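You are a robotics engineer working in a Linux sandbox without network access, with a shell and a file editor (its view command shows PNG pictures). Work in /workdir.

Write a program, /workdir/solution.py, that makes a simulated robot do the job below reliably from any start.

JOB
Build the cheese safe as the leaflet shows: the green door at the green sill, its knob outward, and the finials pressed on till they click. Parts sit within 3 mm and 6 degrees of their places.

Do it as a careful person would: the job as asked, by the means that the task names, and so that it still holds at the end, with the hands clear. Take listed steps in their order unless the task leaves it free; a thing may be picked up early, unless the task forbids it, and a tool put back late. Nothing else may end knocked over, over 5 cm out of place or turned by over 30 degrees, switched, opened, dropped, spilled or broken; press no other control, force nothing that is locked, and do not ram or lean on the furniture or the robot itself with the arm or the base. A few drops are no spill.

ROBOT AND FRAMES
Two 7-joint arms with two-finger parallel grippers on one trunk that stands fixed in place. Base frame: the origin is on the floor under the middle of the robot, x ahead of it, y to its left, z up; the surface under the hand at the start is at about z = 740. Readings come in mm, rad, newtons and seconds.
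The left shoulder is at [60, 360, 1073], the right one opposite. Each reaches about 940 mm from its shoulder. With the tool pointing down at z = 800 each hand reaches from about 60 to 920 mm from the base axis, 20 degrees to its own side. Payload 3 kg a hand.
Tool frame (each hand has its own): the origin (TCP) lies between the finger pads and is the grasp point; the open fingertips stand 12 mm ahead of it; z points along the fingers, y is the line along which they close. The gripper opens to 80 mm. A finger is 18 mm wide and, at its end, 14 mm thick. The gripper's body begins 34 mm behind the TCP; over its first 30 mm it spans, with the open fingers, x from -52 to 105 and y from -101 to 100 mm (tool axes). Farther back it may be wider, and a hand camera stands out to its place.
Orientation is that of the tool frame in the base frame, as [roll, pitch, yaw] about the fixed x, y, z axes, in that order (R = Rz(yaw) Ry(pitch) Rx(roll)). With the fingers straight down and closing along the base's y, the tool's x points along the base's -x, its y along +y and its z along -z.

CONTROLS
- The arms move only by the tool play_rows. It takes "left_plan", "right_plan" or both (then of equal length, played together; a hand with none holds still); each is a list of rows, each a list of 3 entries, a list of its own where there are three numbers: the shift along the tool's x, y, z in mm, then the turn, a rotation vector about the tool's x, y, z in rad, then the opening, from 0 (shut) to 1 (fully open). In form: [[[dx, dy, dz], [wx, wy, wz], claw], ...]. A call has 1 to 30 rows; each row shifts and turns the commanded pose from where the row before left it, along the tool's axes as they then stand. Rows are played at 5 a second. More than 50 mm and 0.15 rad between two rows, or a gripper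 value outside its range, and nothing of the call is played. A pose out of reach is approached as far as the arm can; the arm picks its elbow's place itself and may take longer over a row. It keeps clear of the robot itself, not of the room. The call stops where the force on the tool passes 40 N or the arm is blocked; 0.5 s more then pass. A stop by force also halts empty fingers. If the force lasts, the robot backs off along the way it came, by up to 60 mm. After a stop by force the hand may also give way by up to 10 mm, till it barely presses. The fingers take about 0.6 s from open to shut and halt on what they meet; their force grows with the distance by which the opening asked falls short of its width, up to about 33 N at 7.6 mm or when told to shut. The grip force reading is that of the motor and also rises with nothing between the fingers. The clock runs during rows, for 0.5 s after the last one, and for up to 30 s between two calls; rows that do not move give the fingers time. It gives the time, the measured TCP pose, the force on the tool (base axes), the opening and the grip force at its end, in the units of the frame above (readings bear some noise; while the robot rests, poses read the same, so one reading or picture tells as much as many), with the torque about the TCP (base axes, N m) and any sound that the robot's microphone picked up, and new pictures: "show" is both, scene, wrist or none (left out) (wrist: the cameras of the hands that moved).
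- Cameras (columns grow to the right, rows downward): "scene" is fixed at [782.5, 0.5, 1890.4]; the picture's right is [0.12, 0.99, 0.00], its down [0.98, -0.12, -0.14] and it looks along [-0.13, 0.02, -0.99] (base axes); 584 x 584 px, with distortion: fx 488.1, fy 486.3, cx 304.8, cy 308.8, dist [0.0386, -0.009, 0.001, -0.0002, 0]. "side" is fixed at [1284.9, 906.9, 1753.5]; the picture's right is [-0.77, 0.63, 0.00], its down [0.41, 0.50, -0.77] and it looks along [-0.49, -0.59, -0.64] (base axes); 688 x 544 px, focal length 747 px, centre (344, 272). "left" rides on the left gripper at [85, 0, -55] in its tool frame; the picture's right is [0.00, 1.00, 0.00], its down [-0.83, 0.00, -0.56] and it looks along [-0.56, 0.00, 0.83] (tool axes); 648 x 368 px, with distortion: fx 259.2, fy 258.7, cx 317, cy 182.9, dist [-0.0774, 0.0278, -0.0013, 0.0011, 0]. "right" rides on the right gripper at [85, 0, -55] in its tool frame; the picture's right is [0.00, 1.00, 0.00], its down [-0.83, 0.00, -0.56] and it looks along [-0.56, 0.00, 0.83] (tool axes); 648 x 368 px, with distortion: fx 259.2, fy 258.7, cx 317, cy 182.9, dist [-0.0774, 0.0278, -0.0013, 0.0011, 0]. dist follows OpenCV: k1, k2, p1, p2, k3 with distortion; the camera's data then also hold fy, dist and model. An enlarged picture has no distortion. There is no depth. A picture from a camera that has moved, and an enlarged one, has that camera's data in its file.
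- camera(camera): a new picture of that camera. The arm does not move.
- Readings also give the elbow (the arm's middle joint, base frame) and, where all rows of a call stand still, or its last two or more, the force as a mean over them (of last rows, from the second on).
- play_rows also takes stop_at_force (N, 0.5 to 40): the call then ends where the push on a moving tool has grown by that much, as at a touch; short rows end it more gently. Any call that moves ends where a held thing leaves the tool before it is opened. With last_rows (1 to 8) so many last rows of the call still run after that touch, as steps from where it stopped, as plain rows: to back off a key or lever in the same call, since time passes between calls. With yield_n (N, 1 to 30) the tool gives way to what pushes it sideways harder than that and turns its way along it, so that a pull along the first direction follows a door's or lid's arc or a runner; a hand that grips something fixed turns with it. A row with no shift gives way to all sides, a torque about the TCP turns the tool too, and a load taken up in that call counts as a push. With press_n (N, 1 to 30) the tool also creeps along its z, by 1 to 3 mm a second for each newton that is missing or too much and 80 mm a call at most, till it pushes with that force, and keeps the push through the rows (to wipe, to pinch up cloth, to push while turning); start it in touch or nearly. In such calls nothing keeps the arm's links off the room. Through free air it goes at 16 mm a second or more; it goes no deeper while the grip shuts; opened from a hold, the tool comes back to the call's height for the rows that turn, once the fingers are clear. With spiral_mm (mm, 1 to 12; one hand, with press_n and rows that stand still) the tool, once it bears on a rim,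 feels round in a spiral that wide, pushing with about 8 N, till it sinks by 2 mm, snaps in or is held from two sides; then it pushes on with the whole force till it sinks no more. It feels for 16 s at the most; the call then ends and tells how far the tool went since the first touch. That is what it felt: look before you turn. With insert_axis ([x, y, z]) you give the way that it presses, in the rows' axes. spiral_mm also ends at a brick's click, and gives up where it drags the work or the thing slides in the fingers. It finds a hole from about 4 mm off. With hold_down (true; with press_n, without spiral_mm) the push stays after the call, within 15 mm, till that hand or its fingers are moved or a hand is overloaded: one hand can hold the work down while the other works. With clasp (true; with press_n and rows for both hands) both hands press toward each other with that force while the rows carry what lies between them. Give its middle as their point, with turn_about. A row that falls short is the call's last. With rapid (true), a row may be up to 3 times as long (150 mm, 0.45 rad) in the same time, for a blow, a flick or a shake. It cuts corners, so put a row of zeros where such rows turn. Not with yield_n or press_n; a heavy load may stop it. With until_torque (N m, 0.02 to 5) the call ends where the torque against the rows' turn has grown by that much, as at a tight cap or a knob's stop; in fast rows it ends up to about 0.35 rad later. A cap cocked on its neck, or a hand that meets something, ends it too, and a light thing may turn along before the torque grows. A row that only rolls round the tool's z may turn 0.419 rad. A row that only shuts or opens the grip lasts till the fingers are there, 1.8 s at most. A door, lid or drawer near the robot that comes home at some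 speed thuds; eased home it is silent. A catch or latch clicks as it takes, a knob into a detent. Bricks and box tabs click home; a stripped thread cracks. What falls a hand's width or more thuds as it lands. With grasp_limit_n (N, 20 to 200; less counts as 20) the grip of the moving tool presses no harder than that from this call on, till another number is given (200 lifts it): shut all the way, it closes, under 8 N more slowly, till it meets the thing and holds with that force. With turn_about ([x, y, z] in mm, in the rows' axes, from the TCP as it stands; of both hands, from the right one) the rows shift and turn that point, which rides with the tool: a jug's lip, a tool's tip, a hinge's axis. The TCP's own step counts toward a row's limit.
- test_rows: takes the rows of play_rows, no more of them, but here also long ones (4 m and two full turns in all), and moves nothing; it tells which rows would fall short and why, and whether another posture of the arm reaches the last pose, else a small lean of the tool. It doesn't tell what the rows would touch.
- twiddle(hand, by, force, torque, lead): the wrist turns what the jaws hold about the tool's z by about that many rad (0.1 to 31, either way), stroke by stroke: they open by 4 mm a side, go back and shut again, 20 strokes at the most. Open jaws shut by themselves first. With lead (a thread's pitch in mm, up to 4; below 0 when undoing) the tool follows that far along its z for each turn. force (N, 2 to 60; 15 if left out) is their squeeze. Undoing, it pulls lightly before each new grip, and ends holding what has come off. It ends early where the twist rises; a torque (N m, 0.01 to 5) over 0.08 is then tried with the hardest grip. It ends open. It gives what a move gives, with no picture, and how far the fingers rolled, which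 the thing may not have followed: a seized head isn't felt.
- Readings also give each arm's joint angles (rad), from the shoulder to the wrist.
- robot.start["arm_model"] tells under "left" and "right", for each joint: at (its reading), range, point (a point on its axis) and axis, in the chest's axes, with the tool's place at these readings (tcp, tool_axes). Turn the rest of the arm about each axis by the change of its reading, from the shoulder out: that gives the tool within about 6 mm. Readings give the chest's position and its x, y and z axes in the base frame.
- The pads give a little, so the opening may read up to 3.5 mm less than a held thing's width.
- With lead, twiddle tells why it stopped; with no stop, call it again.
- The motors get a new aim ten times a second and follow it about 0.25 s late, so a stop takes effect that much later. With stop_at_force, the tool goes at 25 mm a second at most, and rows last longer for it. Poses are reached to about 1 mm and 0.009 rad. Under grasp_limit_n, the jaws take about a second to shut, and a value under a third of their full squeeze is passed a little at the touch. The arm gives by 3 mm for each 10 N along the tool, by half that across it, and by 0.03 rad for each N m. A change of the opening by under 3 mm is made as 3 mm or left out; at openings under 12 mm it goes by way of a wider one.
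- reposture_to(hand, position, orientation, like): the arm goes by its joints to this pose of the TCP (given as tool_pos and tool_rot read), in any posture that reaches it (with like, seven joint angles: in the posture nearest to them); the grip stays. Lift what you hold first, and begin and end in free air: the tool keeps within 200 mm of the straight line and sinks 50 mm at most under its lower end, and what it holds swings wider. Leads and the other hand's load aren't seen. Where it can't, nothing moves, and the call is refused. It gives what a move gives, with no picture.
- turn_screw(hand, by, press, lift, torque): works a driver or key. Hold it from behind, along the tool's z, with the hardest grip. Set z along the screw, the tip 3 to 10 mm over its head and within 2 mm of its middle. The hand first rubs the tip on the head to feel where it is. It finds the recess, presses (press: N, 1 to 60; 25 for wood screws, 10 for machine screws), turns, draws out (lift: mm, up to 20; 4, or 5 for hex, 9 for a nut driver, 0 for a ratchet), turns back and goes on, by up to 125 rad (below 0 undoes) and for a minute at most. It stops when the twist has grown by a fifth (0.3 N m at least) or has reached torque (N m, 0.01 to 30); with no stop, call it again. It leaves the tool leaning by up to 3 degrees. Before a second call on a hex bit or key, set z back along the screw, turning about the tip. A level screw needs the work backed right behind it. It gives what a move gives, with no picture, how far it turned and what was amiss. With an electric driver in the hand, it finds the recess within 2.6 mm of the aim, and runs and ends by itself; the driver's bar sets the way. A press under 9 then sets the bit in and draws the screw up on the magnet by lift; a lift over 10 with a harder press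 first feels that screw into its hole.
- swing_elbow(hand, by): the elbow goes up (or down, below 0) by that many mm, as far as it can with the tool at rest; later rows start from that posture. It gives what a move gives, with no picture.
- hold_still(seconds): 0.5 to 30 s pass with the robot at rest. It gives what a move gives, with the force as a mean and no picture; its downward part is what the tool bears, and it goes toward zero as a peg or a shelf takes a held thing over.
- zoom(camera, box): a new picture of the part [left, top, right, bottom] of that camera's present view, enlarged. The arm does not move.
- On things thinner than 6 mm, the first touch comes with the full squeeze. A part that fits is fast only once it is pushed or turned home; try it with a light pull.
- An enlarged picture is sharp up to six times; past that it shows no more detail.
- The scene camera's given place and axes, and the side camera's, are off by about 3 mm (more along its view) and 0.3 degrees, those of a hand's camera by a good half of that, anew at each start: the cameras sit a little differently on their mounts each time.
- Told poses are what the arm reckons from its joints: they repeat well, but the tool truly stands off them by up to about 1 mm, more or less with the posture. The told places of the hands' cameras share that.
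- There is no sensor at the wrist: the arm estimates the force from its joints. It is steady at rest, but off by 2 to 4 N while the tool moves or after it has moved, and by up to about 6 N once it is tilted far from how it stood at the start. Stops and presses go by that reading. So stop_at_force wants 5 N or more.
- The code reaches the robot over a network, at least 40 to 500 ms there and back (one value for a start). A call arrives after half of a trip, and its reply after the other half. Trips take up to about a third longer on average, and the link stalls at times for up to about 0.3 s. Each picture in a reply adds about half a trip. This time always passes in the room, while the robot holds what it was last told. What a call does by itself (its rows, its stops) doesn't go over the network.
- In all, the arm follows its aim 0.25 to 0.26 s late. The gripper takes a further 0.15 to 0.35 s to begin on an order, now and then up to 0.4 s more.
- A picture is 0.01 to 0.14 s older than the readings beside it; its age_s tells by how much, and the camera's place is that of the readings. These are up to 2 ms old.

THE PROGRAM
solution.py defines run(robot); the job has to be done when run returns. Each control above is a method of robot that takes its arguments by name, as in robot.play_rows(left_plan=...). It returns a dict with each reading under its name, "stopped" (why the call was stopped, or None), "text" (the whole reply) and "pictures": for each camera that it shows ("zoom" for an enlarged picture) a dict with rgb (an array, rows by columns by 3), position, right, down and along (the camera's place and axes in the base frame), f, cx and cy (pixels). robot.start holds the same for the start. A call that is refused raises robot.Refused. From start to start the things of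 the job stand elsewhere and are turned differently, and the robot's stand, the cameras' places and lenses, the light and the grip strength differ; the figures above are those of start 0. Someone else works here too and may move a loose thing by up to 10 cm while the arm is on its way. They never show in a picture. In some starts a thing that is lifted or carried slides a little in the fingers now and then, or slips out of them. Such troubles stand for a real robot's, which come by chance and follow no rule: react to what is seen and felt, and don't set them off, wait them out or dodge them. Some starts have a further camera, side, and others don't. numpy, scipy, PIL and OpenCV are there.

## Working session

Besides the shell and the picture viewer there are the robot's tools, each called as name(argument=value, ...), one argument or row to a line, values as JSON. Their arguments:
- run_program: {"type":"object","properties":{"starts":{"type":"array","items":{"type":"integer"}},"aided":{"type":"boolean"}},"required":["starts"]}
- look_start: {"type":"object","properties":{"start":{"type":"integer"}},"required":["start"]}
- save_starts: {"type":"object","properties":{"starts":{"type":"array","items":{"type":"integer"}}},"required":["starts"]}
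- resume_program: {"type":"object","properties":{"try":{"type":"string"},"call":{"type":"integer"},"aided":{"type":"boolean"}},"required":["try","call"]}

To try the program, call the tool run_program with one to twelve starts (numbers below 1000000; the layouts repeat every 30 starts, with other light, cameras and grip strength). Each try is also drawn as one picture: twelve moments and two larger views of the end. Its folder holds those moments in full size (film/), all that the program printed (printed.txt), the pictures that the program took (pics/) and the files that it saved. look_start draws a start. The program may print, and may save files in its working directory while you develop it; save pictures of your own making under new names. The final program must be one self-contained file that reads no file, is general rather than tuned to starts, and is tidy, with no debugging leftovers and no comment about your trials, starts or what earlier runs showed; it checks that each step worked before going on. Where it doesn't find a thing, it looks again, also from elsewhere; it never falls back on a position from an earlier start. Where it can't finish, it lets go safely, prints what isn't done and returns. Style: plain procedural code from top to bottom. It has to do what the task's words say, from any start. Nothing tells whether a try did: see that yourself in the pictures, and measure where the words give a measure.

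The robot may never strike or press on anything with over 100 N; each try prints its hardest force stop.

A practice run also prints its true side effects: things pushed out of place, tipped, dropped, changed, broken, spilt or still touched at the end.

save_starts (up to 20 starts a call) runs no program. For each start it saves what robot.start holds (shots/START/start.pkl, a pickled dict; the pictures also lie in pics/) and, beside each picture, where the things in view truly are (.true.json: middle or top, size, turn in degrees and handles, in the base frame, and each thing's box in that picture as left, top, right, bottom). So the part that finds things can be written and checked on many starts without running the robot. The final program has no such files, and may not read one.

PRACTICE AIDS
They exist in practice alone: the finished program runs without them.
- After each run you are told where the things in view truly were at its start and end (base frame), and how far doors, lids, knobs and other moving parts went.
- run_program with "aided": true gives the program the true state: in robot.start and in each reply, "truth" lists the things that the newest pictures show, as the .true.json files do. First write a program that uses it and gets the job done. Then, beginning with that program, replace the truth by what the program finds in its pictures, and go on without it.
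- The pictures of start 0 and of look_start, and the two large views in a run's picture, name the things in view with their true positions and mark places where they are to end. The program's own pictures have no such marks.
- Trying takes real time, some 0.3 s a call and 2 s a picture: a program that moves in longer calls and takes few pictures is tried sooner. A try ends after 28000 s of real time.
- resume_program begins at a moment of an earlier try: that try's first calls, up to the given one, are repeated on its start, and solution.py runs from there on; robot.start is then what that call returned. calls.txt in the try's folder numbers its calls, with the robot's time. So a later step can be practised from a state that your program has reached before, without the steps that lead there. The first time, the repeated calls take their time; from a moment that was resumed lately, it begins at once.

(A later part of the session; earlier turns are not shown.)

```bash
cd /workdir; cat src/b_vision.py src/c_search.py
```

```text
# ---------------------------------------------------------------- pictures

def as_view(picture, correction=(0, 0, 0)):
    """A picture with its camera's pose; correction moves the camera along its own axes."""
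    axes = np.column_stack([picture["right"], picture["down"], picture["along"]])
    rgb = np.asarray(picture["rgb"])
    return {"pose": frame(Rotation.from_matrix(axes).as_matrix(), picture["position"]) @ shift(*correction),
            "f": np.array([picture["f"], picture.get("fy", picture["f"])]), "c": np.array([picture["cx"], picture["cy"]]),
            "dist": picture.get("dist"), "size": np.array(rgb.shape[1::-1]),
            "rgb": cv2.GaussianBlur(rgb.astype(np.float32), (0, 0), 0.6)}


def project(view, points):
    """Pixels of points in the base frame; those behind the camera land far outside."""
    local = (np.asarray(points, float) - view["pose"][:3, 3]) @ view["pose"][:3, :3]
    depth = np.maximum(local[..., 2], 1.0)
    x, y = local[..., 0] / depth, local[..., 1] / depth
    if view["dist"] is not None:
        k1, k2, p1, p2, k3 = view["dist"]
        r2 = np.minimum(x * x + y * y, 3.0)
        gain = 1 + r2 * (k1 + r2 * (k2 + r2 * k3))
        x, y = x * gain + 2 * p1 * x * y + p2 * (r2 + 2 * x * x), y * gain + p1 * (r2 + 2 * y * y) + 2 * p2 * x * y
    pixels = np.stack([x, y], -1) * view["f"] + view["c"]
    return np.where(local[..., 2:] > 1.0, np.clip(pixels, -1e4, 1e4), -1e4)


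def sight_line(view, pixel):
    flat = (np.asarray(pixel, float) - view["c"]) / view["f"]
    if view["dist"] is not None:
        flat = cv2.undistortPoints(flat.reshape(1, 1, 2), np.eye(3), np.array(view["dist"], float)).ravel()
    return unit(view["pose"][:3, :3] @ [flat[0], flat[1], 1.0])


def inside(view, pixels, border=2):
    return np.all((pixels > border) & (pixels < view["size"] - border), -1)


def sample(image, pixels):
    """Image values at an (n, m, 2) array of pixel places."""
    grid = (pixels - 0.5).astype(np.float32)
    return cv2.remap(image, grid[..., 0], grid[..., 1], cv2.INTER_LINEAR, borderMode=cv2.BORDER_REPLICATE)


def green(rgb):
    """How green each colour is, from 0 to 1."""
    return np.clip(10 * (rgb[..., 1] - np.maximum(rgb[..., 0], rgb[..., 2])) / (rgb[..., 1] + 12), 0, 1)


def cool(rgb):
    """How far each colour is from that of wood, from 0 to 1."""
    return np.clip(7 * ((rgb[..., 1] + 4) / (rgb[..., 0] + 6) - 0.76), 0, 1)


def white(rgb):
    return np.clip(5 * (rgb.min(-1) / (rgb.max(-1) + 20) - 0.5), 0, 1)


def hidden(eye, points, boxes):
    """Which points lie behind or inside one of the boxes, seen from eye."""
    if not len(boxes) or not len(points):
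        return np.zeros(len(points), bool)
    poses, halves = np.array([b[0] for b in boxes]), np.array([b[1] for b in boxes]) - 0.15
    start = np.einsum("bji,bj->bi", poses[:, :3, :3], eye - poses[:, :3, 3])[:, None]
    way = (points - eye) @ poses[:, :3, :3]
    way[np.abs(way) < 1e-9] = 1e-9
    a, b = (-halves[:, None] - start) / way, (halves[:, None] - start) / way
    enter, leave = np.minimum(a, b).max(-1), np.maximum(a, b).min(-1)
    return ((enter < leave) & (enter < 1) & (leave > 0)).any(0)


def behind_turned(eye, points, at, profile):
    """Which points are hidden by a turned solid; all in the solid's own frame."""
    steps = np.concatenate([np.arange(0.5, 6, 0.75), np.arange(6, 60, 2.0)])
    way = points[:, None] + unit(eye - points)[:, None] * steps[:, None] - at
    radius = np.interp(way[..., 2], profile[:, 1], profile[:, 0], left=0, right=0)
    return (np.hypot(way[..., 0], way[..., 1]) < radius - 0.12).any(1)


def turned_edges(eye, at, profile):
    """The rims of a turned solid and the lines where it turns away from the eye."""
    edges = [e for radius, z in profile for e in circle(at[0], at[1], at[2] + z, radius)]
    eye = eye - at
    for (r0, z0), (r1, z1) in zip(profile, profile[1:]):
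        cosine = (r0 + (r1 - r0) * (eye[2] - z0) / (z1 - z0)) / max(np.hypot(eye[0], eye[1]), 1e-6)
        if abs(cosine) < 1:
            for side in (-1, 1):
                a = np.arctan2(eye[1], eye[0]) + side * np.arccos(cosine)
                edges.append(at + np.array([[r * np.cos(a), r * np.sin(a), z] for r, z in ((r0, z0), (r1, z1))]))
    return edges


def edge_points(view, model, pose, others, most):
    """Points on the model's edges that this view can see, and the edges' directions there."""
    eye = view["pose"][:3, 3]
    own_eye = carry(inverse(pose), eye)
    edges = list(model["edges"]) + [e for at, profile in model["turned"] for e in turned_edges(own_eye, at, profile)]
    edges = np.array(edges)
    ends = carry(pose, edges)
    depth = np.maximum((ends - eye) @ view["pose"][:3, 2], 20.0)
    across = np.linalg.norm(np.cross(ends[:, 1] - ends[:, 0], unit(ends.mean(1) - eye)), axis=1)
    length = across * view["f"][0] / depth.mean(1)
    count = np.clip(np.ceil(length / 5), 1, 150).astype(int)
    which = np.repeat(np.arange(len(edges)), count)
    part = np.concatenate([(np.arange(n) + 0.5) / n for n in count])[:, None]
    own = edges[which, 0] * (1 - part) + edges[which, 1] * part
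    points = carry(pose, own)
    keep = np.flatnonzero(inside(view, project(view, points), 4) & (length[which] > 0.8))
    keep = keep[~hidden(eye, points[keep], placed(pose, model["boxes"]) + list(others) + view.get("hiders", []))]
    for at, profile in model["turned"]:
        keep = keep[~behind_turned(own_eye, own[keep], at, profile)]
    if len(keep) > most:
        keep = keep[np.linspace(0, len(keep) - 1, most).astype(int)]
    return points[keep], unit(ends[which[keep], 1] - ends[which[keep], 0])


def edges_near(view, pixels, normals, reach, most=8):
    """Across each point: how far off the strongest edges of the picture lie (px), and how marked they are (0 to 1)."""
    offsets = np.arange(-reach - 2, reach + 2.1, 0.5 if reach < 16 else 1.0)
    step = offsets[1] - offsets[0]
    line = pixels[:, None] + normals[:, None] * offsets[:, None]
    tangents = normals[:, None, ::-1] * [-1, 1]
    colours = np.mean([sample(view["rgb"], line + tangents * k) for k in (-3, -1.5, 0, 1.5, 3)], 0)
    span = int(round(1 / step))
    slope = np.zeros(colours.shape[:2])
    slope[:, span:-span] = (np.linalg.norm(colours[:, 2 * span:] - colours[:, :-2 * span], axis=-1)
                            / (np.linalg.norm(colours[:, span:-span], axis=-1) + 50))
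    left, mid, right = slope[:, :-2], slope[:, 1:-1], slope[:, 2:]
    peaks = np.where((mid > left) & (mid >= right) & (left > 0) & (right > 0) & inside(view, line[:, 1:-1], 1), mid, 0)
    best = np.argsort(-peaks, 1)[:, :most]
    left, mid, right, height = (np.take_along_axis(a, best, 1) for a in (left, mid, right, peaks))
    where = offsets[1:-1][best] + step * np.clip(0.5 * (left - right) / (left - 2 * mid + right - 1e-9), -0.5, 0.5)
    return where, height ** 2 / (height ** 2 + 0.04 ** 2)


def nudged(pose, axes, change):
    """The pose shifted by change[:3] and turned by change[3:] (rad), along and about the given axes."""
    return axes @ frame(Rotation.from_rotvec(change[3:]).as_matrix(), change[:3]) @ inverse(axes) @ pose


def edge_evidence(views, model, pose, axes, spread, others, most=450):
    """For each visible edge point: its motion across the edge per unit of spread, the picture's edges
    near it, and their strength. Distances count in units of what a good fit may miss by."""
    moves, found, strengths = [], [], []
    for view in views:
        points, ways = edge_points(view, model, pose, others, most)
        if not len(points):
            continue
        pixels = project(view, points)
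        normals = unit(project(view, points + 0.1 * ways) - pixels)[:, ::-1] * [-1, 1]
        motions = [np.tile(a, (len(points), 1)) for a in axes[:3, :3].T]
        motions += [np.cross(a, points - axes[:3, 3]) for a in axes[:3, :3].T]
        move = np.column_stack([((project(view, points + 1e-3 * m) - pixels) * normals).sum(1) * 1e3 for m in motions]) * spread
        depth = (points - view["pose"][:3, 3]) @ view["pose"][:3, 2]
        slack = np.hypot(0.45, 0.13 * view["f"][0] / depth)[:, None]
        reach = np.clip(np.percentile(np.linalg.norm(move, axis=1), 90) * 1.2 + 3 * slack.mean(), 3, 160)
        where, strength = edges_near(view, pixels, normals, int(reach))
        moves.append(move / slack)
        found.append(where / slack)
        strengths.append(strength)
    if not moves:
        return np.zeros((0, 6)), np.zeros((0, 8)), np.zeros((0, 8))
    return np.vstack(moves), np.vstack(found), np.vstack(strengths)


def settle(moves, found, strengths, guesses, widths, middle):
    """Lets each guess slide to the nearest agreement of model and picture; gives the guesses and, for a shift
    along each axis, the share of the edges that would tell of it and that the pictures bear out."""
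    weight = 40.0 / len(moves)
    for width in widths:
        miss = found[None] - (guesses @ moves.T)[..., None]
        pull = strengths * np.exp(-0.5 * (miss / width) ** 2)
        nearest = pull.argmax(-1)[..., None]
        miss, pull = np.take_along_axis(miss, nearest, -1)[..., 0], np.take_along_axis(pull, nearest, -1)[..., 0]
        stiff = np.einsum("gn,ni,nj->gij", pull * weight / width ** 2, moves, moves) + 2 * np.eye(6)
        force = (pull * weight / width ** 2 * miss) @ moves + 2 * (middle - guesses)
        guesses = guesses + np.linalg.solve(stiff, force[..., None])[..., 0]
    return guesses, pull @ (np.abs(moves[:, :3]) / np.abs(moves[:, :3]).sum(0))


def fit(views, model, pose, spread, axes=None, others=()):
    """The pose near the given one at which the model's edges lie on the pictures' edges, and how well they do (0 to 1).
    spread: how far it may be off along (mm) and about (degrees) the axes; others: boxes that may hide it."""
    axes = pose if axes is None else axes
    spread = np.array(spread, float) * [1, 1, 1, DEG, DEG, DEG] + 1e-6
    moves, found, strengths = edge_evidence(views, model, pose, axes, spread, others)
    if len(moves) < 12:
        return pose, 0.0
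    trials = np.vstack([np.zeros(6), qmc.Sobol(6, seed=1).random_base2(12) * 2 - 1])
    sizes = np.sqrt((moves ** 2).mean(0))
    width = 1.5
    while np.prod(np.maximum(sizes / width, 1)) > len(trials) / 4:
        width *= 1.15
    few = np.linspace(0, len(moves) - 1, min(len(moves), 250)).astype(int)
    grid = np.arange(-200, 201) * width / 4
    table = (strengths[few, :, None] * np.exp(-0.5 * ((found[few, :, None] - grid) / width) ** 2)).max(1)
    cells = np.clip(np.rint(trials @ moves[few].T * 4 / width).astype(int) + 200, 0, 400)
    best = np.argsort(-table[np.arange(len(few)), cells].mean(1))[:40]
    widths = np.concatenate([np.geomspace(width, 1.2, 8), [1.2, 1.2]])
    guesses, support = settle(moves[few], found[few], strengths[few], np.vstack([trials[best], trials[:1]]), widths, 0)
    change = guesses[np.argmax(support.mean(1) - 0.01 * (guesses ** 2).sum(1))]
    for widths in ((2.5, 2, 1.5, 1.2), (1.5, 1.2, 1.2)):
        now = nudged(pose, axes, change * spread)
        moves, found, strengths = edge_evidence(views, model, now, nudged(axes, axes, change * spread), spread * 0.1, others)
        if len(moves) < 12:
            return now, 0.0
        step, support = settle(moves * 10, found, strengths, np.zeros((1, 6)), widths, -change)
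        change = change + step[0]
    return nudged(pose, axes, change * spread), float(support.min())


def best_fit(views, model, starts, spread, axes=None, others=()):
    """The best of the fits from several poses; the first has a small lead. Given axes ride along with the thing."""
    fits = [fit(views, model, start, spread, None if axes is None else start @ inverse(starts[0]) @ axes, others) for start in starts]
    return fits[np.argmax([support + 0.03 * (k == 0) for k, (_, support) in enumerate(fits)])]


# ---------------------------------------------------------------- searching the table

CELL = 3.0
GRID = np.stack(np.meshgrid(np.arange(150, 1080, CELL), np.arange(-690, 690, CELL), indexing="ij"), -1)
RIM = 80              # cells of padding round the maps


def from_above(view, z):
    """The picture laid out on the level plane at z, and where it covers that plane."""
    pixels = project(view, np.dstack([GRID, np.full(GRID.shape[:2], z)]))
    return sample(view["rgb"], pixels), inside(view, pixels, 3)


def edge_maps(views, z):
    """For twelve directions: how well the views show an edge that runs that way, in the plane at z."""
    maps = np.zeros((12,) + GRID.shape[:2], np.float32)
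    for view in views:
        rgb, seen = from_above(view, z)
        scale = (np.linalg.norm(rgb, axis=-1, keepdims=True) + 50) * 4
        gx, gy = (cv2.Sobel(rgb, cv2.CV_32F, dx, dy) / scale for dx, dy in ((0, 1), (1, 0)))
        xx, xy, yy = (gx * gx).sum(-1), (gx * gy).sum(-1), (gy * gy).sum(-1)
        for k in range(12):
            across = ((yy - xx) * np.cos(k * 30 * DEG) - 2 * xy * np.sin(k * 30 * DEG)) / (xx + yy + 0.07 ** 2)
            across = (np.maximum(across, 0) ** 2 * seen).astype(np.float32)
            maps[k] += across - cv2.blur(across, (11, 11))
    return maps / len(views)


def colour_map(views, z, colour):
    return np.mean([colour(rgb) * seen for rgb, seen in (from_above(view, z) for view in views)], 0).astype(np.float32)


def peaks_of(score, count, spacing):
    score, cells = score.copy(), []
    for _ in range(count):
        cells.append(np.unravel_index(score.argmax(), score.shape))
        score[np.linalg.norm(GRID - GRID[cells[-1]], axis=-1) < spacing] = -np.inf
    return cells


def search(views, model, rest, yaws, marks=(), colour=green, near=None):
    """A few poses at which a thing may be that rests like rest, turned by one of the yaws; the likeliest first.
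    marks are points on it that have the colour; near is a point and a radius."""
    edges = carry(rest, model["edges"])
    edges = edges[np.abs(edges[:, 0, 2] - edges[:, 1, 2]) < 1]
    ways = edges[:, 1] - edges[:, 0]
    lengths = np.linalg.norm(ways, axis=1)
    places = np.linspace(0, lengths.sum(), 600, endpoint=False)
    which = np.searchsorted(np.cumsum(lengths), places, side="right")
    points = edges[which, 1] - unit(ways[which]) * (np.cumsum(lengths)[which] - places)[:, None]
    shown = np.flatnonzero(~hidden(9000 * UP, points + 2 * UP, [(pose, half + 1) for pose, half in placed(rest, model["boxes"])]))
    shown = shown[np.linspace(0, len(shown) - 1, 110).astype(int)]
    points, angles = points[shown], np.arctan2(ways[which[shown], 1], ways[which[shown], 0]) / DEG
    marks = carry(rest, np.reshape(marks, (-1, 3)))
    edge_planes = {z: np.pad(edge_maps(views, z), ((0, 0), (RIM, RIM), (RIM, RIM))) for z in set(np.rint(points[:, 2] / 2) * 2)}
    mark_planes = {z: np.pad(colour_map(views, z, colour), RIM) for z in set(marks[:, 2])}
    rows, columns = GRID.shape[:2]
    best, best_yaw = np.full((rows, columns), -np.inf), np.zeros((rows, columns))
    for yaw in yaws:
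        layers = [edge_planes[np.rint(p[2] / 2) * 2][int(np.rint((a + yaw) / 15)) % 12] for p, a in zip(points, angles)]
        layers += [mark_planes[p[2]] for p in marks]
        cells = np.rint(carry(turn("z", yaw), np.vstack([points, marks]))[:, :2] / CELL).astype(int) + RIM
        sums = np.zeros((2, rows, columns), np.float32)
        for k, (layer, (i, j)) in enumerate(zip(layers, cells)):
            sums[int(k >= len(points))] += layer[i:i + rows, j:j + columns]
        score = sums[0] / len(points) * (0.3 + sums[1] / len(marks) if len(marks) else 1)
        best_yaw[score > best] = yaw
        best = np.maximum(best, score)
    if near:
        best[np.linalg.norm(GRID - near[0][:2], axis=-1) > near[1]] = -np.inf
    return [shift(*GRID[cell], 0) @ turn("z", best_yaw[cell]) @ rest for cell in peaks_of(best, 4, 20)]


def colour_at(views, points, colour=green, boxes=()):
    """The mean of a colour measure at the points, over all views that see them."""
    values = [[]]
    for view in views:
        pixels = project(view, points)
        seen = inside(view, pixels) & ~hidden(view["pose"][:3, 3], points, list(boxes) + view.get("hiders", []))
        values.append(colour(sample(view["rgb"], pixels[None]))[0, seen])
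    values = np.concatenate(values)
    return values.mean() if len(values) else 0.0


def green_spot(views, z, boxes, near=None):
    """How clear the best finial-sized green spot in the plane at z is, and its middle; boxes may hide it."""
    points = np.dstack([GRID, np.full(GRID.shape[:2], z)])
    values, seen = zip(*((green(rgb) * seen, seen) for rgb, seen in (from_above(view, z) for view in views)))
    cells = np.nonzero(cv2.dilate(np.max(values, 0), np.ones((3, 3))) > 0.3)
    for view, sees in zip(views, seen):
        sees[cells] &= ~hidden(view["pose"][:3, 3], points[cells], list(boxes) + view.get("hiders", []))
    value = np.sum(values, 0, where=seen) / np.maximum(np.sum(seen, 0), 1.8)
    score = cv2.GaussianBlur(value, (0, 0), 2) - cv2.GaussianBlur(value, (0, 0), 8)
    if near:
        score[np.linalg.norm(GRID - near[0][:2], axis=-1) > near[1]] = 0
    return score.max(), points[np.unravel_index(score.argmax(), score.shape)]


def green_patch(view, point):
    """The green patch of the picture that lies nearest to the point, as a mask, or None."""
    mask = cv2.morphologyEx((green(cv2.GaussianBlur(view["rgb"], (0, 0), 1.2)) > 0.3).astype(np.uint8), cv2.MORPH_CLOSE, np.ones((7, 7)))
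    count, labels, stats, middles = cv2.connectedComponentsWithStats(mask)
    scale = view["f"][0] / np.linalg.norm(point - view["pose"][:3, 3])
    fitting = [k for k in range(1, count) if 200 < stats[k, cv2.CC_STAT_AREA] / scale ** 2 < 2200]
    if not fitting:
        return None
    return labels == min(fitting, key=lambda k: np.linalg.norm(middles[k] - project(view, point)))


def finial_overlap(view, mask, pose):
    """How well a finial at this pose would cover the mask, from 0 to 1."""
    rims = project(view, carry(pose, FINIAL_RIMS)) / 4
    drawn = np.zeros(mask.shape, np.uint8)
    for k in range(len(rims) - 1):
        cv2.fillConvexPoly(drawn, cv2.convexHull((rims[k:k + 2].reshape(-1, 2) * 16 - 8).astype(np.int32)), 1, shift=4)
    return (drawn & mask).sum() / max((drawn | mask).sum(), 1)


def finial_in(views, point):
    """The pose of the finial that the views show near the point, however it lies, or None.
    The cameras are shifted so that their lines of sight to it meet."""
    masks = [green_patch(view, point) for view in views]
    if any(mask is None for mask in masks):
        return None
    lines = [sight_line(view, np.argwhere(mask).mean(0)[::-1] + 0.5) for view, mask in zip(views, masks)]
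    across = [np.eye(3) - np.outer(line, line) for line in lines]
    middle = np.linalg.solve(sum(across) + 1e-3 * np.eye(3), sum(a @ view["pose"][:3, 3] for a, view in zip(across, views)) + 1e-3 * point)
    views = [dict(view, pose=shift(*(a @ (middle - view["pose"][:3, 3]))) @ view["pose"]) for a, view in zip(across, views)]
    masks = [mask[2::4, 2::4].astype(np.uint8) for mask in masks]
    poses = [along((turn("z", yaw) @ turn("y", tip))[:3, 2], middle) @ shift(*-FINIAL_MIDDLE)
             for tip in range(0, 181, 15) for yaw in range(0, 360, 15 if 0 < tip < 180 else 360)]
    poses.sort(key=lambda pose: -sum(finial_overlap(view, mask, pose) for view, mask in zip(views, masks)))
    flipped = [pose @ shift(*FINIAL_MIDDLE) @ turn("x", 180) @ shift(*-FINIAL_MIDDLE) for pose in poses[:2]]
    fits = [fit(views, FINIAL, pose, (3, 3, 3, 12, 12, 0), pose @ shift(*FINIAL_MIDDLE)) for pose in poses[:3] + flipped]
    pose, support = max(fits, key=lambda found: found[1])
    return pose if support > 0.3 else None


def agreement(views, model, pose, others=()):
    """The number of the model's edge points that the views bear out, less a toll on each one."""
    _, found, strengths = edge_evidence(views, model, pose, pose, np.full(6, 1e-6), others, most=5000)
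    return ((strengths * np.exp(-0.5 * (found / 1.5) ** 2)).max(1) - 0.35).sum()


def surface_points(views):
    """Points on what the first view shows, found by matching it with views from close by."""
    first, eye = views[0], views[0]["pose"][:3, 3]
    pixels = np.dstack(np.meshgrid(*(np.arange(n) + 0.5 for n in first["size"])))
    rays = np.dstack([(pixels - first["c"]) / first["f"], np.ones(pixels.shape[:2])]) @ first["pose"][:3, :3].T
    rays /= np.maximum(-rays[..., 2:], 0.05)
    details = [np.log(view["rgb"] + 12) - cv2.GaussianBlur(np.log(view["rgb"] + 12), (0, 0), 4) for view in views]
    heights = np.arange(TABLE - 9, TABLE + 230, 3)
    costs = np.zeros((len(heights),) + pixels.shape[:2], np.float32)
    for cost, z in zip(costs, heights):
        for view, detail in zip(views[1:], details[1:]):
            moved = sample(detail, project(view, eye + rays * (eye[2] - z)))
            miss, total = (cv2.GaussianBlur(a.sum(-1) + 1e-4, (0, 0), 2) for a in ((moved - details[0]) ** 2, moved ** 2 + details[0] ** 2))
            cost += miss / total / (len(views) - 1)
    best = costs.argmin(0)
    rival = np.where(np.abs(np.arange(len(heights))[:, None, None] - best) > 4, costs, 9).min(0)
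    return (eye + rays * (eye[2] - heights[best])[..., None])[costs.min(0) < np.minimum(0.35, 0.6 * rival)]


def unexplained(points, boxes):
    """The points, thinned out, that lie neither on the table nor on one of the boxes."""
    points = np.unique(np.rint(points[points[:, 2] > TABLE + 10] / 4), axis=0) * 4
    for pose, half in boxes:
        points = points[(np.abs(carry(inverse(pose), points)) > half + [9, 9, 7]).any(1)]
    return points


def bars_in(points, count):
    """Poses at the middles of post-sized bars among the points, z along them; the best filled and freest first."""
    pairs = points[np.random.default_rng(0).integers(len(points), size=(20000, 2))] if len(points) else np.zeros((0, 2, 3))
    bars, best = [], []
    for a, b in pairs[np.abs(np.linalg.norm(pairs[:, 1] - pairs[:, 0], axis=1) - 95) < 45][:1500]:
        bar = along(b - a, (a + b) / 2, UP)
        for _ in range(2):
            local = carry(inverse(bar), points)
            off = np.where(np.abs(local[:, 2]) < 100, np.hypot(local[:, 0], local[:, 1]), np.inf)
            core, shell = off < 18, (off > 24) & (off < 36)
            if core.sum() > 20:
                bar = along(np.linalg.eigh(np.cov(points[core].T))[1][:, 2], points[core].mean(0), UP)
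        if core.sum() > 20:
            filled, crowded = (np.sqrt(np.bincount((local[part, 2] // 10 + 10).astype(int))).sum() for part in (core, shell))
            bars.append((filled - crowded, bar @ shift(0, 0, np.percentile(carry(inverse(bar), points[core])[:, 2], [2, 98]).mean())))
    for _, bar in sorted(bars, key=lambda found: -found[0]):
        if len(best) < count and all(apart(bar, other)[0] > 45 or abs(bar[:3, 2] @ other[:3, 2]) < 0.95 for other in best):
            best.append(bar)
    return best


def fit_post(views, middle, others):
    """The pose of a post whose middle is near the given pose, whichever way round it is, and how well it fits."""
    ways = [turn("x", flip) @ inverse(POST_MIDDLE) for flip in (0, 180)]
    starts = [middle @ turn("z", roll) @ way for way in ways for roll in (0, 30, 60)]
    middle = best_fit(views, POST, starts, (8, 8, 16, 5, 5, 17), middle, others)[0] @ POST_MIDDLE
    pose = max((middle @ shift(0, 0, z) @ way for way in ways for z in range(-24, 25, 2)), key=lambda p: agreement(views, POST_ENDS, p, others))
    return best_fit(views, POST, [pose @ spin for spin in spins(90)], (3, 3, 3, 2, 2, 6), pose @ POST_MIDDLE, others)
```

```bash
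cd /workdir; cat src/d_arm.py src/e_motion.py
```

```text
# ---------------------------------------------------------------- the arms' reach and room

HANDS = ("left", "right")
SIDE = {"left": 1, "right": -1}
STATE = {}            # the robot, its last reading, and what is kept for each hand
THINGS = {}           # name -> kind, pose, and the thing or hand that bears it
REST_POSTURE = np.array([0.0, 0.0, 0.0, 1.9, 0.0, 1.2, -0.8])
HIGH = TABLE + 330    # where an empty hand travels
CLEAR = TABLE + 250   # where its fingers are over everything but the leaflet
DOWN = turn("y", 180)  # fingers down, camera toward the robot
NEAR = 30.0           # gaps wider than this are not worked out


def arm_model(start, hand):
    model, chest = start["arm_model"][hand], frame(np.array(start["chest axes"]).T, start["chest position"])
    return {"at": np.array(model["at"]), "range": np.array(model["range"]), "points": carry(chest, model["point"]),
            "axes": unit(model["axis"]) @ chest[:3, :3].T, "tool": chest @ frame(np.array(model["tool_axes"]).T, model["tcp"])}


def arm_at(arm, postures):
    """For n postures: a point on each joint's axis, the axes, and the tool's pose."""
    angles = (postures - arm["at"])[..., None, None]
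    cross = np.cross(np.eye(3), arm["axes"][:, None])
    joints = np.tile(np.eye(4), (len(postures), 7, 1, 1))
    joints[..., :3, :3] += np.sin(angles) * cross + (1 - np.cos(angles)) * (cross @ cross)
    joints[..., :3, 3] = arm["points"] - (joints[..., :3, :3] @ arm["points"][..., None])[..., 0]
    for k in range(1, 7):
        joints[:, k] = joints[:, k - 1] @ joints[:, k]
    points = (joints[..., :3, :3] @ arm["points"][..., None])[..., 0] + joints[..., :3, 3]
    return points, (joints[..., :3, :3] @ arm["axes"][..., None])[..., 0], joints[:, 6] @ arm["tool"]


def follow(arm, postures, poses, rounds, toward=None):
    """The postures that reach the poses with the least joint motion (or nearest to toward), and by how many mm they miss."""
    for k in range(rounds + 1):
        points, axes, tools = arm_at(arm, postures)
        spin = Rotation.from_matrix(poses[:, :3, :3] @ tools[:, :3, :3].transpose(0, 2, 1)).as_rotvec()
        error = np.hstack([(poses[:, :3, 3] - tools[:, :3, 3]) / 1000, spin])
        if k == rounds:
            return postures, np.linalg.norm(error * [1000, 1000, 1000, 200, 200, 200], axis=1)
        columns = np.concatenate([np.cross(axes, tools[:, None, :3, 3] - points) / 1000, axes], 2)
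        drift = 0.3 * (toward - postures) * [1, 1, 1, 0, 1, 0, 0] if toward is not None and k < rounds - 3 else 0 * postures
        wanted = error[..., None] - columns.transpose(0, 2, 1) @ drift[..., None]
        step = drift + (columns @ np.linalg.solve(columns.transpose(0, 2, 1) @ columns + 1e-4 * np.eye(6), wanted))[..., 0]
        step /= np.maximum(np.abs(step).max(1, keepdims=True) / 0.6, 1)
        postures = np.clip(postures + step, *arm["range"].T)


def strain(arm, postures, miss):
    """A cost for postures near a joint's end or full stretch; infinite where they will not do."""
    room = np.minimum(postures - arm["range"][:, 0], arm["range"][:, 1] - postures)
    room[:, 3] = np.minimum(room[:, 3], postures[:, 3] - 0.6)
    room[:, 6] -= 0.15
    cost = (np.maximum(0.6 - room, 0) ** 2).sum(1) * 8
    return np.where((miss < 2) & (room.min(1) > 0.13), cost, np.inf)


def postures_for(arm, poses):
    """For each pose a few postures, the elbow further in or out and the wrist either way round, and their strain."""
    seeds = np.array([REST_POSTURE + [-0.6 * swing, 0.3, swing, -0.2, 0, 0, roll] for swing in (0, -0.8, 0.8) for roll in (-1.5, 1.5)])
    seeds = np.tile(seeds, (len(poses), 1))
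    postures, miss = follow(arm, seeds, np.repeat(poses, 6, 0), 16, seeds)
    cost = strain(arm, postures, miss) + 0.3 * postures[:, 2] ** 2 + 0.1 * postures[:, 4] ** 2
    return postures.reshape(-1, 6, 7), cost.reshape(-1, 6)


def gaps(poses, boxes, obstacles):
    """For each pose, the least gap between the boxes that ride on it and the obstacles (below 0: they overlap)."""
    least = np.full(len(poses), NEAR)
    a, half_a = poses[:, None] @ np.array([b[0] for b in boxes]), np.array([b[1] for b in boxes])
    b, half_b = np.array([b[0] for b in obstacles]), np.array([b[1] for b in obstacles])
    span_a, span_b = (np.abs(a[..., :3, :3]) @ half_a[..., None])[..., 0], (np.abs(b[:, :3, :3]) @ half_b[..., None])[..., 0]
    n, i, j = np.nonzero((np.abs(a[:, :, None, :3, 3] - b[:, :3, 3]) < span_a[:, :, None] + span_b + NEAR).all(-1))
    own, other = a[n, i, :3, :3], b[j, :3, :3]
    own_axes, other_axes = own.transpose(0, 2, 1), other.transpose(0, 2, 1)
    axes = unit(np.concatenate([own_axes, other_axes, np.cross(own_axes[:, :, None], other_axes[:, None]).reshape(-1, 9, 3)], 1))
    gap = (np.abs(axes @ (a[n, i, :3, 3] - b[j, :3, 3])[..., None]) - np.abs(axes @ own) @ half_a[i, :, None]
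           - np.abs(axes @ other) @ half_b[j, :, None])[..., 0]
    np.minimum.at(least, n, np.where(np.abs(axes).sum(-1) > 0.5, gap, -np.inf).max(1))
    return least


def link_gaps(arm, postures, obstacles):
    """The least gap between the obstacles and the wrist and forearm."""
    points, axes, tools = arm_at(arm, postures)
    least = np.full(len(postures), NEAR)
    for z, link in ((tools[:, :3, 2], box((-135, 135), (-55, 55), (-55, 55))),
                    (unit(points[:, 4] - points[:, 3]), box((-60, 60), (-125, 125), (-420, 55)))):
        y = unit(axes[:, 5] - z * (axes[:, 5] * z).sum(1, keepdims=True))
        poses = np.tile(np.eye(4), (len(postures), 1, 1))
        poses[:, :3] = np.stack([np.cross(y, z), y, z, points[:, 5]], -1)
        least = np.minimum(least, gaps(poses, [link], obstacles))
    return least


def boxes_of(name, which="bulk"):
    return placed(THINGS[name]["pose"], SHAPES[THINGS[name]["kind"]][which])


def room_of(name, margin=0):
    """The corners of the room that a thing takes, with a margin round it."""
    return corners_of([(pose, half + margin) for pose, half in boxes_of(name)])


def obstacles_but(*names):
    things = [name for name, thing in THINGS.items() if name not in names and thing["on"] not in HANDS]
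    return [box((200, 1400), (-900, 900), (TABLE - 100, TABLE))] + [b for name in things for b in boxes_of(name)]


def sweep(a, b, long_way, count):
    """count poses on the way from a to b, which turns about the upright the short or the long way round."""
    spin = Rotation.from_matrix(b[:3, :3] @ a[:3, :3].T)
    z, w = spin.as_quat()[2:]
    yaw = (2 * np.arctan2(z, w) + np.pi) % (2 * np.pi) - np.pi
    tip = (Rotation.from_rotvec(-yaw * UP) * spin).as_rotvec()
    yaw -= 2 * np.pi * np.copysign(long_way, yaw)
    parts = np.arange(1, count + 1)[:, None] / count
    poses = np.tile(np.eye(4), (count, 1, 1))
    poses[:, :3, :3] = (Rotation.from_rotvec(parts * yaw * UP) * Rotation.from_rotvec(parts * tip)).as_matrix() @ a[:3, :3]
    poses[:, :3, 3] = a[:3, 3] + parts * (b[:3, 3] - a[:3, 3])
    return poses


def at_height(pose, z):
    return raised(pose, z - pose[2, 3])


def aloft(hand, pose):
    """The pose raised to travelling height and, far out, drawn in toward the shoulder."""
    out = (pose[:3, 3] - STATE["arm"][hand]["points"][1]) * [1, 1, 0]
    return shift(*-unit(out) * np.clip(np.linalg.norm(out) - 660, 0, 90)) @ at_height(pose, HIGH + 80 * (lean(pose @ DOWN) > 45))


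def backed(poses, distance):
    """The tool's poses drawn back, as straight up as what lies between the open fingers allows."""
    poses, across = poses.copy(), poses[..., :3, 1]
    poses[..., :3, 3] += unit(UP - across * across[..., 2:]) * distance
    return poses


def way_gaps(poses, boxes, obstacles):
    """The least gap round the boxes as the tool comes down on each pose."""
    return gaps(np.concatenate([backed(poses, distance) for distance in (0, 15, 35, 60, 90)]), boxes, obstacles).reshape(5, -1).min(0)


def pose_costs(hand, poses, opening, obstacles):
    """What it costs this hand to stand at each pose."""
    gap = np.minimum(way_gaps(poses, PALM, obstacles), way_gaps(poses, finger_boxes(opening), obstacles) + 3)
    free = np.flatnonzero((gap > 4) & (np.abs(poses[:, 2, 1]) < 0.72))
    cost = np.full(len(poses), np.inf)
    if len(free):
        postures, costs = postures_for(STATE["arm"][hand], poses[free])
        found = np.isfinite(costs)
        costs[found] += np.where(link_gaps(STATE["arm"][hand], postures[found], obstacles) > 10, 0, np.inf)
        cost[free] = costs.min(1) + 4 / gap[free]
    return cost


def path_costs(hand, postures, paths, obstacles):
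    """What it costs to follow each path of poses from its posture, as the arm would."""
    arm, cost = STATE["arm"][hand], np.zeros(len(paths))
    for k in range(paths.shape[1]):
        live = np.flatnonzero(np.isfinite(cost))
        if len(live):
            postures[live], miss = follow(arm, postures[live], paths[live, k], 3)
            gap = link_gaps(arm, postures[live], obstacles)
            cost[live] = np.where(gap > 10, np.maximum(cost[live], strain(arm, postures[live], miss)), np.inf)
    return cost


def variety(size):
    """Random costs, so that a step that keeps failing is tried in other ways."""
    return STATE["dice"].random(size) * np.clip(STATE["setbacks"] - 1, 0, 3)


def carrying_height(name, option):
    """The tool's height at which the gripped thing passes over all others but the leaflet."""
    corners = carry(inverse(option["grip"]), corners_of(SHAPES[THINGS[name]["kind"]]["bulk"]))
    hangs = -min((corners @ option[end][2, :3]).min() for end in ("pick", "place"))
    return max(corners_of(obstacles_but(name, "leaflet"))[:, 2].max() + 30 + hangs, CLEAR + 10)


def carry_plans(name, grips, goals, spare):
    """Yields ways to take a thing to one of the goals, the easiest first. The jaws open by spare more than it is thick.
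    grips: (cost, the tool's pose on the thing, its turns that leave it looking the same, thickness); goals: (cost, pose, label)."""
    obstacles, thing, options = obstacles_but(name), THINGS[name], []
    for hand in HANDS if goals else ():
        for grip_cost, grip, turns, thick in grips:
            picks = thing["pose"] @ turns @ grip
            places = np.concatenate([goal @ turns @ grip for _, goal, _ in goals])
            pick_costs = np.where(way_gaps(picks, PALM, boxes_of(name)) > 0, pose_costs(hand, picks, thick + spare, obstacles), np.inf)
            if not np.isfinite(pick_costs).any():
                continue
            costs = grip_cost + pick_costs[:, None] + pose_costs(hand, places, thick + spare, obstacles)
            costs += np.repeat([cost for cost, _, _ in goals], len(turns)) + variety(costs.shape)
            costs += 0.1 * (3 - np.einsum("aij,bij->ab", picks[:, :3, :3], places[:, :3, :3]))
            for a, b in zip(*np.nonzero(np.isfinite(costs))):
                options.append({"cost": costs[a, b], "hand": hand, "grip": grip, "pick": picks[a], "place": places[b],
                                "label": goals[b // len(turns)][2], "thick": thick, "opening": thick + spare})
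    options.sort(key=lambda option: option["cost"])
    for first in range(0, min(len(options), 400), 40):
        plans = [plan for hand in HANDS for plan in with_paths(name, [o for o in options[first:first + 40] if o["hand"] == hand])]
        yield from sorted(plans, key=lambda plan: plan["cost"])[:4]


def with_paths(name, options):
    """Those options (of one hand) that can be carried through, each with its first posture and its way."""
    if not options:
        return []
    hand, obstacles, plans = options[0]["hand"], obstacles_but(name), []
    postures, costs = postures_for(STATE["arm"][hand], np.array([aloft(hand, option["pick"]) for option in options]))
    for number, option in enumerate(options):
        high = carrying_height(name, option)
        lifted, over = at_height(option["pick"], high), at_height(option["place"], high)
        load = placed(inverse(option["grip"]), SHAPES[THINGS[name]["kind"]]["bulk"])
        for long_way in (0, 1):
            across = sweep(lifted, over, long_way, 14)
            if gaps(across, PALM + load, obstacles).min() > 10:
                stops = [aloft(hand, lifted), at_height(lifted, CLEAR), option["pick"], lifted, over, option["place"], at_height(over, CLEAR), aloft(hand, over)]
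                path = np.concatenate([across if a is lifted else sweep(a, b, 0, 2) for a, b in zip(stops, stops[1:])])
                plans += [dict(option, number=number, posture=posture, high=high, across=across, path=path, cost=option["cost"] + 0.3 * cost + long_way)
                          for posture, cost in zip(postures[number], costs[number]) if np.isfinite(cost)]
    if not plans:
        return []
    costs = path_costs(hand, np.array([plan["posture"] for plan in plans]), np.array([plan["path"] for plan in plans]), obstacles)
    plans = [dict(plan, cost=plan["cost"] + cost) for plan, cost in zip(plans, costs) if np.isfinite(cost)]
    return list({plan["number"]: plan for plan in sorted(plans, key=lambda plan: -plan["cost"])}.values())


# ---------------------------------------------------------------- moving and looking

FAST, SLOW, GENTLE = 45.0, 9.0, 3.0   # mm a row


class Trouble(Exception):
    """A step did not go as it should."""


def reading(hand, what):
    return STATE["reading"][f"{hand}_{what}"]


def tool(hand):
    return frame(Rotation.from_euler("xyz", reading(hand, "tool_rot")).as_matrix(), reading(hand, "tool_pos"))


def set_pose(name, pose):
    """Notes where a thing is, and takes along what it bears."""
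    change = pose @ inverse(THINGS[name]["pose"])
    THINGS[name]["pose"] = pose
    for other, thing in THINGS.items():
        if thing["on"] == name:
            set_pose(other, change @ thing["pose"])


def lose(name):
    """Forgets where a thing is, but for where to begin looking."""
    STATE["lost at"][name] = room_of(name).mean(0)
    del THINGS[name]


def held_by(hand):
    return next((name for name, thing in THINGS.items() if thing["on"] == hand), None)


def note(hand, reply, aim=None):
    """Takes in a reply. Rows start from the commanded pose, which readings tell only roughly, so it is reckoned along."""
    before = tool(hand)
    STATE["reading"] = reply
    STATE["clicks"] += any(word in str(reply.get("heard")) for word in ("snap", "click"))
    now, held = tool(hand), held_by(hand)
    if held:
        set_pose(held, now @ inverse(before) @ THINGS[held]["pose"])
    if aim is not None and reading(hand, "force")[2] > 7:
        STATE["aim"][hand] = aim
    elif aim is None or np.abs(now[:3, 3] - aim[:3, 3]).max() > 1.1 or apart(now, aim)[1] > 0.8:
        STATE["aim"][hand] = now
    else:
        STATE["aim"][hand] = shift(*(0.2 * (now[:3, 3] - aim[:3, 3]))) @ aim
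    if held and reading(hand, "width") < 0.8:
        lose(held)
        raise Trouble(f"the {held} slipped out of the fingers")


def play(hand, poses, step=FAST, rests=1, **options):
    """Leads the tool through the poses; gives why it was stopped, or None."""
    claw, at, rows, aims = STATE["opening"][hand] / OPEN, STATE["aim"][hand], [], []
    for pose in poses:
        mm, degrees = apart(at, pose)
        count = int(max(1, np.ceil(mm / step), np.ceil(degrees / min(step / 4, 8))))
        way, spin = (pose[:3, 3] - at[:3, 3]) / count, rotvec(at[:3, :3].T @ pose[:3, :3]) / count
        for _ in range(count):
            rows.append([(at[:3, :3].T @ way).tolist(), spin.tolist(), claw])
            at = frame(at[:3, :3] @ Rotation.from_rotvec(spin).as_matrix(), at[:3, 3] + way)
            aims.append(at)
    rows += [[[0, 0, 0], [0, 0, 0], claw]] * rests
    aims += [at] * rests
    for first in range(0, len(rows), 30):
        reply = STATE["robot"].play_rows(**{f"{hand}_plan": rows[first:first + 30]}, **options)
        free = not reply["stopped"] and "press_n" not in options and "yield_n" not in options
        note(hand, reply, aims[first:first + 30][-1] if free else None)
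        if reply["stopped"]:
            return reply["stopped"]
    return None


def reaches(hand, poses):
    """Whether the arm says that it can follow the poses from where it stands."""
    steps = [inverse(a) @ b for a, b in zip([STATE["aim"][hand], *poses], poses)]
    reply = STATE["robot"].test_rows(**{f"{hand}_plan": [[s[:3, 3].tolist(), rotvec(s[:3, :3]).tolist(), 1] for s in steps]})
    return "every row is in reach" in reply["text"]


def move(hand, *poses, step=FAST):
    """A move through free air."""
    stopped = play(hand, poses, step)
    if not stopped and apart(tool(hand), poses[-1])[0] > 3:
        stopped = play(hand, poses[-1:], step)
    if stopped or apart(tool(hand), poses[-1])[0] > 6:
        raise Trouble(f"the {hand} hand did not get where it should: {stopped or 'it fell short'}")


def feel_to(hand, pose, force, step=4.0):
    """A slow move that ends at a touch; gives how many mm were left."""
    play(hand, [pose], step, stop_at_force=force)
    return apart(tool(hand), pose)[0]


def set_jaws(hand, opening):
    STATE["opening"][hand] = opening
    if play(hand, [], rests=2):
        play(hand, [], rests=2)


def rise(hand, z, step=FAST):
    if STATE["aim"][hand][2, 3] < z - 1:
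        move(hand, at_height(STATE["aim"][hand], z), step=step)


def travel(hand, pose, posture=None):
    """Takes an empty hand, high over everything, to a pose in a fresh posture."""
    start = STATE["aim"][hand]
    if start[2, 3] < aloft(hand, start)[2, 3] - 3:
        play(hand, [at_height(start, max(start[2, 3], CLEAR)), aloft(hand, start)])
    if tool(hand)[2, 3] < HIGH - 25:
        raise Trouble(f"the {hand} hand cannot rise")
    if abs(reading(hand, "width") - STATE["opening"][hand]) > 5:
        set_jaws(hand, STATE["opening"][hand])
    if posture is None:
        postures, costs = postures_for(STATE["arm"][hand], pose[None])
        posture = postures[0, costs.argmin()]
    try:
        note(hand, STATE["robot"].reposture_to(
            hand=hand, position=pose[:3, 3].tolist(), like=posture.tolist(),
            orientation=Rotation.from_matrix(pose[:3, :3]).as_euler("xyz").tolist()))
    except STATE["robot"].Refused:
        move(hand, pose)
    if apart(tool(hand), pose)[0] > 6:
        raise Trouble(f"the {hand} hand did not get where it should: {STATE['reading']['stopped']}")


def park(hand):
    """Takes a hand out of the other's way, with its camera toward the work."""
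    pose = shift(370, 620 * SIDE[hand], HIGH + 90) @ turn("z", -70 * SIDE[hand]) @ DOWN @ turn("y", -30)
    if apart(tool(hand), pose)[0] > 20:
        travel(hand, pose)


def other_hand(hand):
    return HANDS[hand == "left"]


def camera_view(camera):
    """What the camera would see now, without a picture."""
    view = STATE["camera"][camera]
    return dict(view, pose=tool(camera) @ view["pose"]) if camera in HANDS else view


def look(camera, points=None):
    """A new picture; with points, an enlarged one of the part that holds them."""
    if points is None:
        picture = STATE["robot"].camera(camera=camera)["pictures"][camera]
    else:
        view = camera_view(camera)
        pixels = np.clip(project(view, points), 0, view["size"])
        half = np.minimum(np.maximum(np.ptp(pixels, axis=0), view["size"] / 6) / 2, view["size"] / 2)
        middle = np.clip((pixels.min(0) + pixels.max(0)) / 2, half, view["size"] - half)
        corners = [int(round(v)) for v in (*(middle - half), *(middle + half))]
        picture = STATE["robot"].zoom(camera=camera, box=corners)["pictures"]["zoom"]
    view = as_view(picture, STATE["correction"].get(camera, (0, 0, 0)))
    view["hands"] = [b for hand in HANDS for b in placed(tool(hand), finger_boxes(reading(hand, "width")) + (PALM if hand != camera else []))]
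    view["hiders"] = view["hands"] + [b for name in map(held_by, HANDS) if name for b in boxes_of(name)]
    return view


def look_round(points, count, hands=HANDS, stereo=False):
    """Enlarged pictures of the points from several sides, by the hand that gets there most easily.
    With stereo, two more are taken a little aside of each."""
    middle, obstacles = points.mean(0), obstacles_but()
    poses = np.array([shift(middle[0], middle[1], max(HIGH, middle[2] + 170)) @ turn("z", yaw) @ shift(-back, 0, 0) @ DOWN
                      for yaw in range(0, 360, 30) for back in ((100, 160) if stereo else (-20, 40, 120))])
    eyes = carry_each(poses, STATE["camera"]["left"]["pose"][:3, 3])
    blockers = [b for b in obstacles if not hidden(middle, middle[None] + 1e-3, [(b[0], b[1] + 8)])[0]]
    unseen = np.array([hidden(eye, (points + middle) / 2, blockers).mean() for eye in eyes])
    costs = {hand: pose_costs(hand, poses, OPEN, obstacles) + 6 * unseen + variety(len(poses)) for hand in hands}
    hand = min(hands, key=lambda h: np.sort(np.minimum(costs[h], 9))[:12].sum())
    cost, views = costs[hand], []
    park(other_hand(hand))
    STATE["opening"][hand] = OPEN
    for _ in range(count):
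        best = np.argmin(cost + np.array([apart(tool(hand), pose)[1] for pose in poses]) / 400)
        if not np.isfinite(cost[best]):
            raise Trouble("no hand can look there")
        travel(hand, poses[best])
        views.append(look(hand, points))
        for step in (shift(-40, 0, 0), shift(0, 40 * SIDE[hand], 0)) if stereo else ():
            play(hand, [step @ poses[best]])
            views.append(look(hand, points))
        cost = cost + 20 * np.maximum(0.55 - np.linalg.norm(unit(eyes - middle) - unit(eyes[best] - middle), axis=1), 0)
    return views


def calibrate(hand):
    """Finds from the hand's own fingers how far its camera sits off the told place."""
    model = shape([(FINGER_EDGES + [0, reading(hand, "width") / 2, 0]) * [1, side, 1] for side in (-1, 1)])
    view = look(hand, carry(tool(hand), np.concatenate([model["edges"][:, 0] + d for d in (-6, 6)])))
    seen, support = fit([dict(view, hiders=[])], model, tool(hand), (5, 5, 5, 0, 0, 0))
    if support > 0.45:
        STATE["correction"][hand] = (tool(hand)[:3, 3] - seen[:3, 3]) @ view["pose"][:3, :3]


def begin(robot):
    STATE.update(robot=robot, reading=robot.start, correction={}, camera={}, clicks=0, setbacks=0, dice=np.random.default_rng(0))
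    THINGS.clear()
    STATE["arm"] = {hand: arm_model(robot.start, hand) for hand in HANDS}
    STATE["aim"] = {hand: tool(hand) for hand in HANDS}
    STATE["opening"] = {hand: OPEN for hand in HANDS}
    STATE["lost at"] = {}
    for camera, picture in robot.start["pictures"].items():
        view = as_view(picture)
        STATE["camera"][camera] = dict(view, pose=inverse(tool(camera)) @ view["pose"]) if camera in HANDS else view
```

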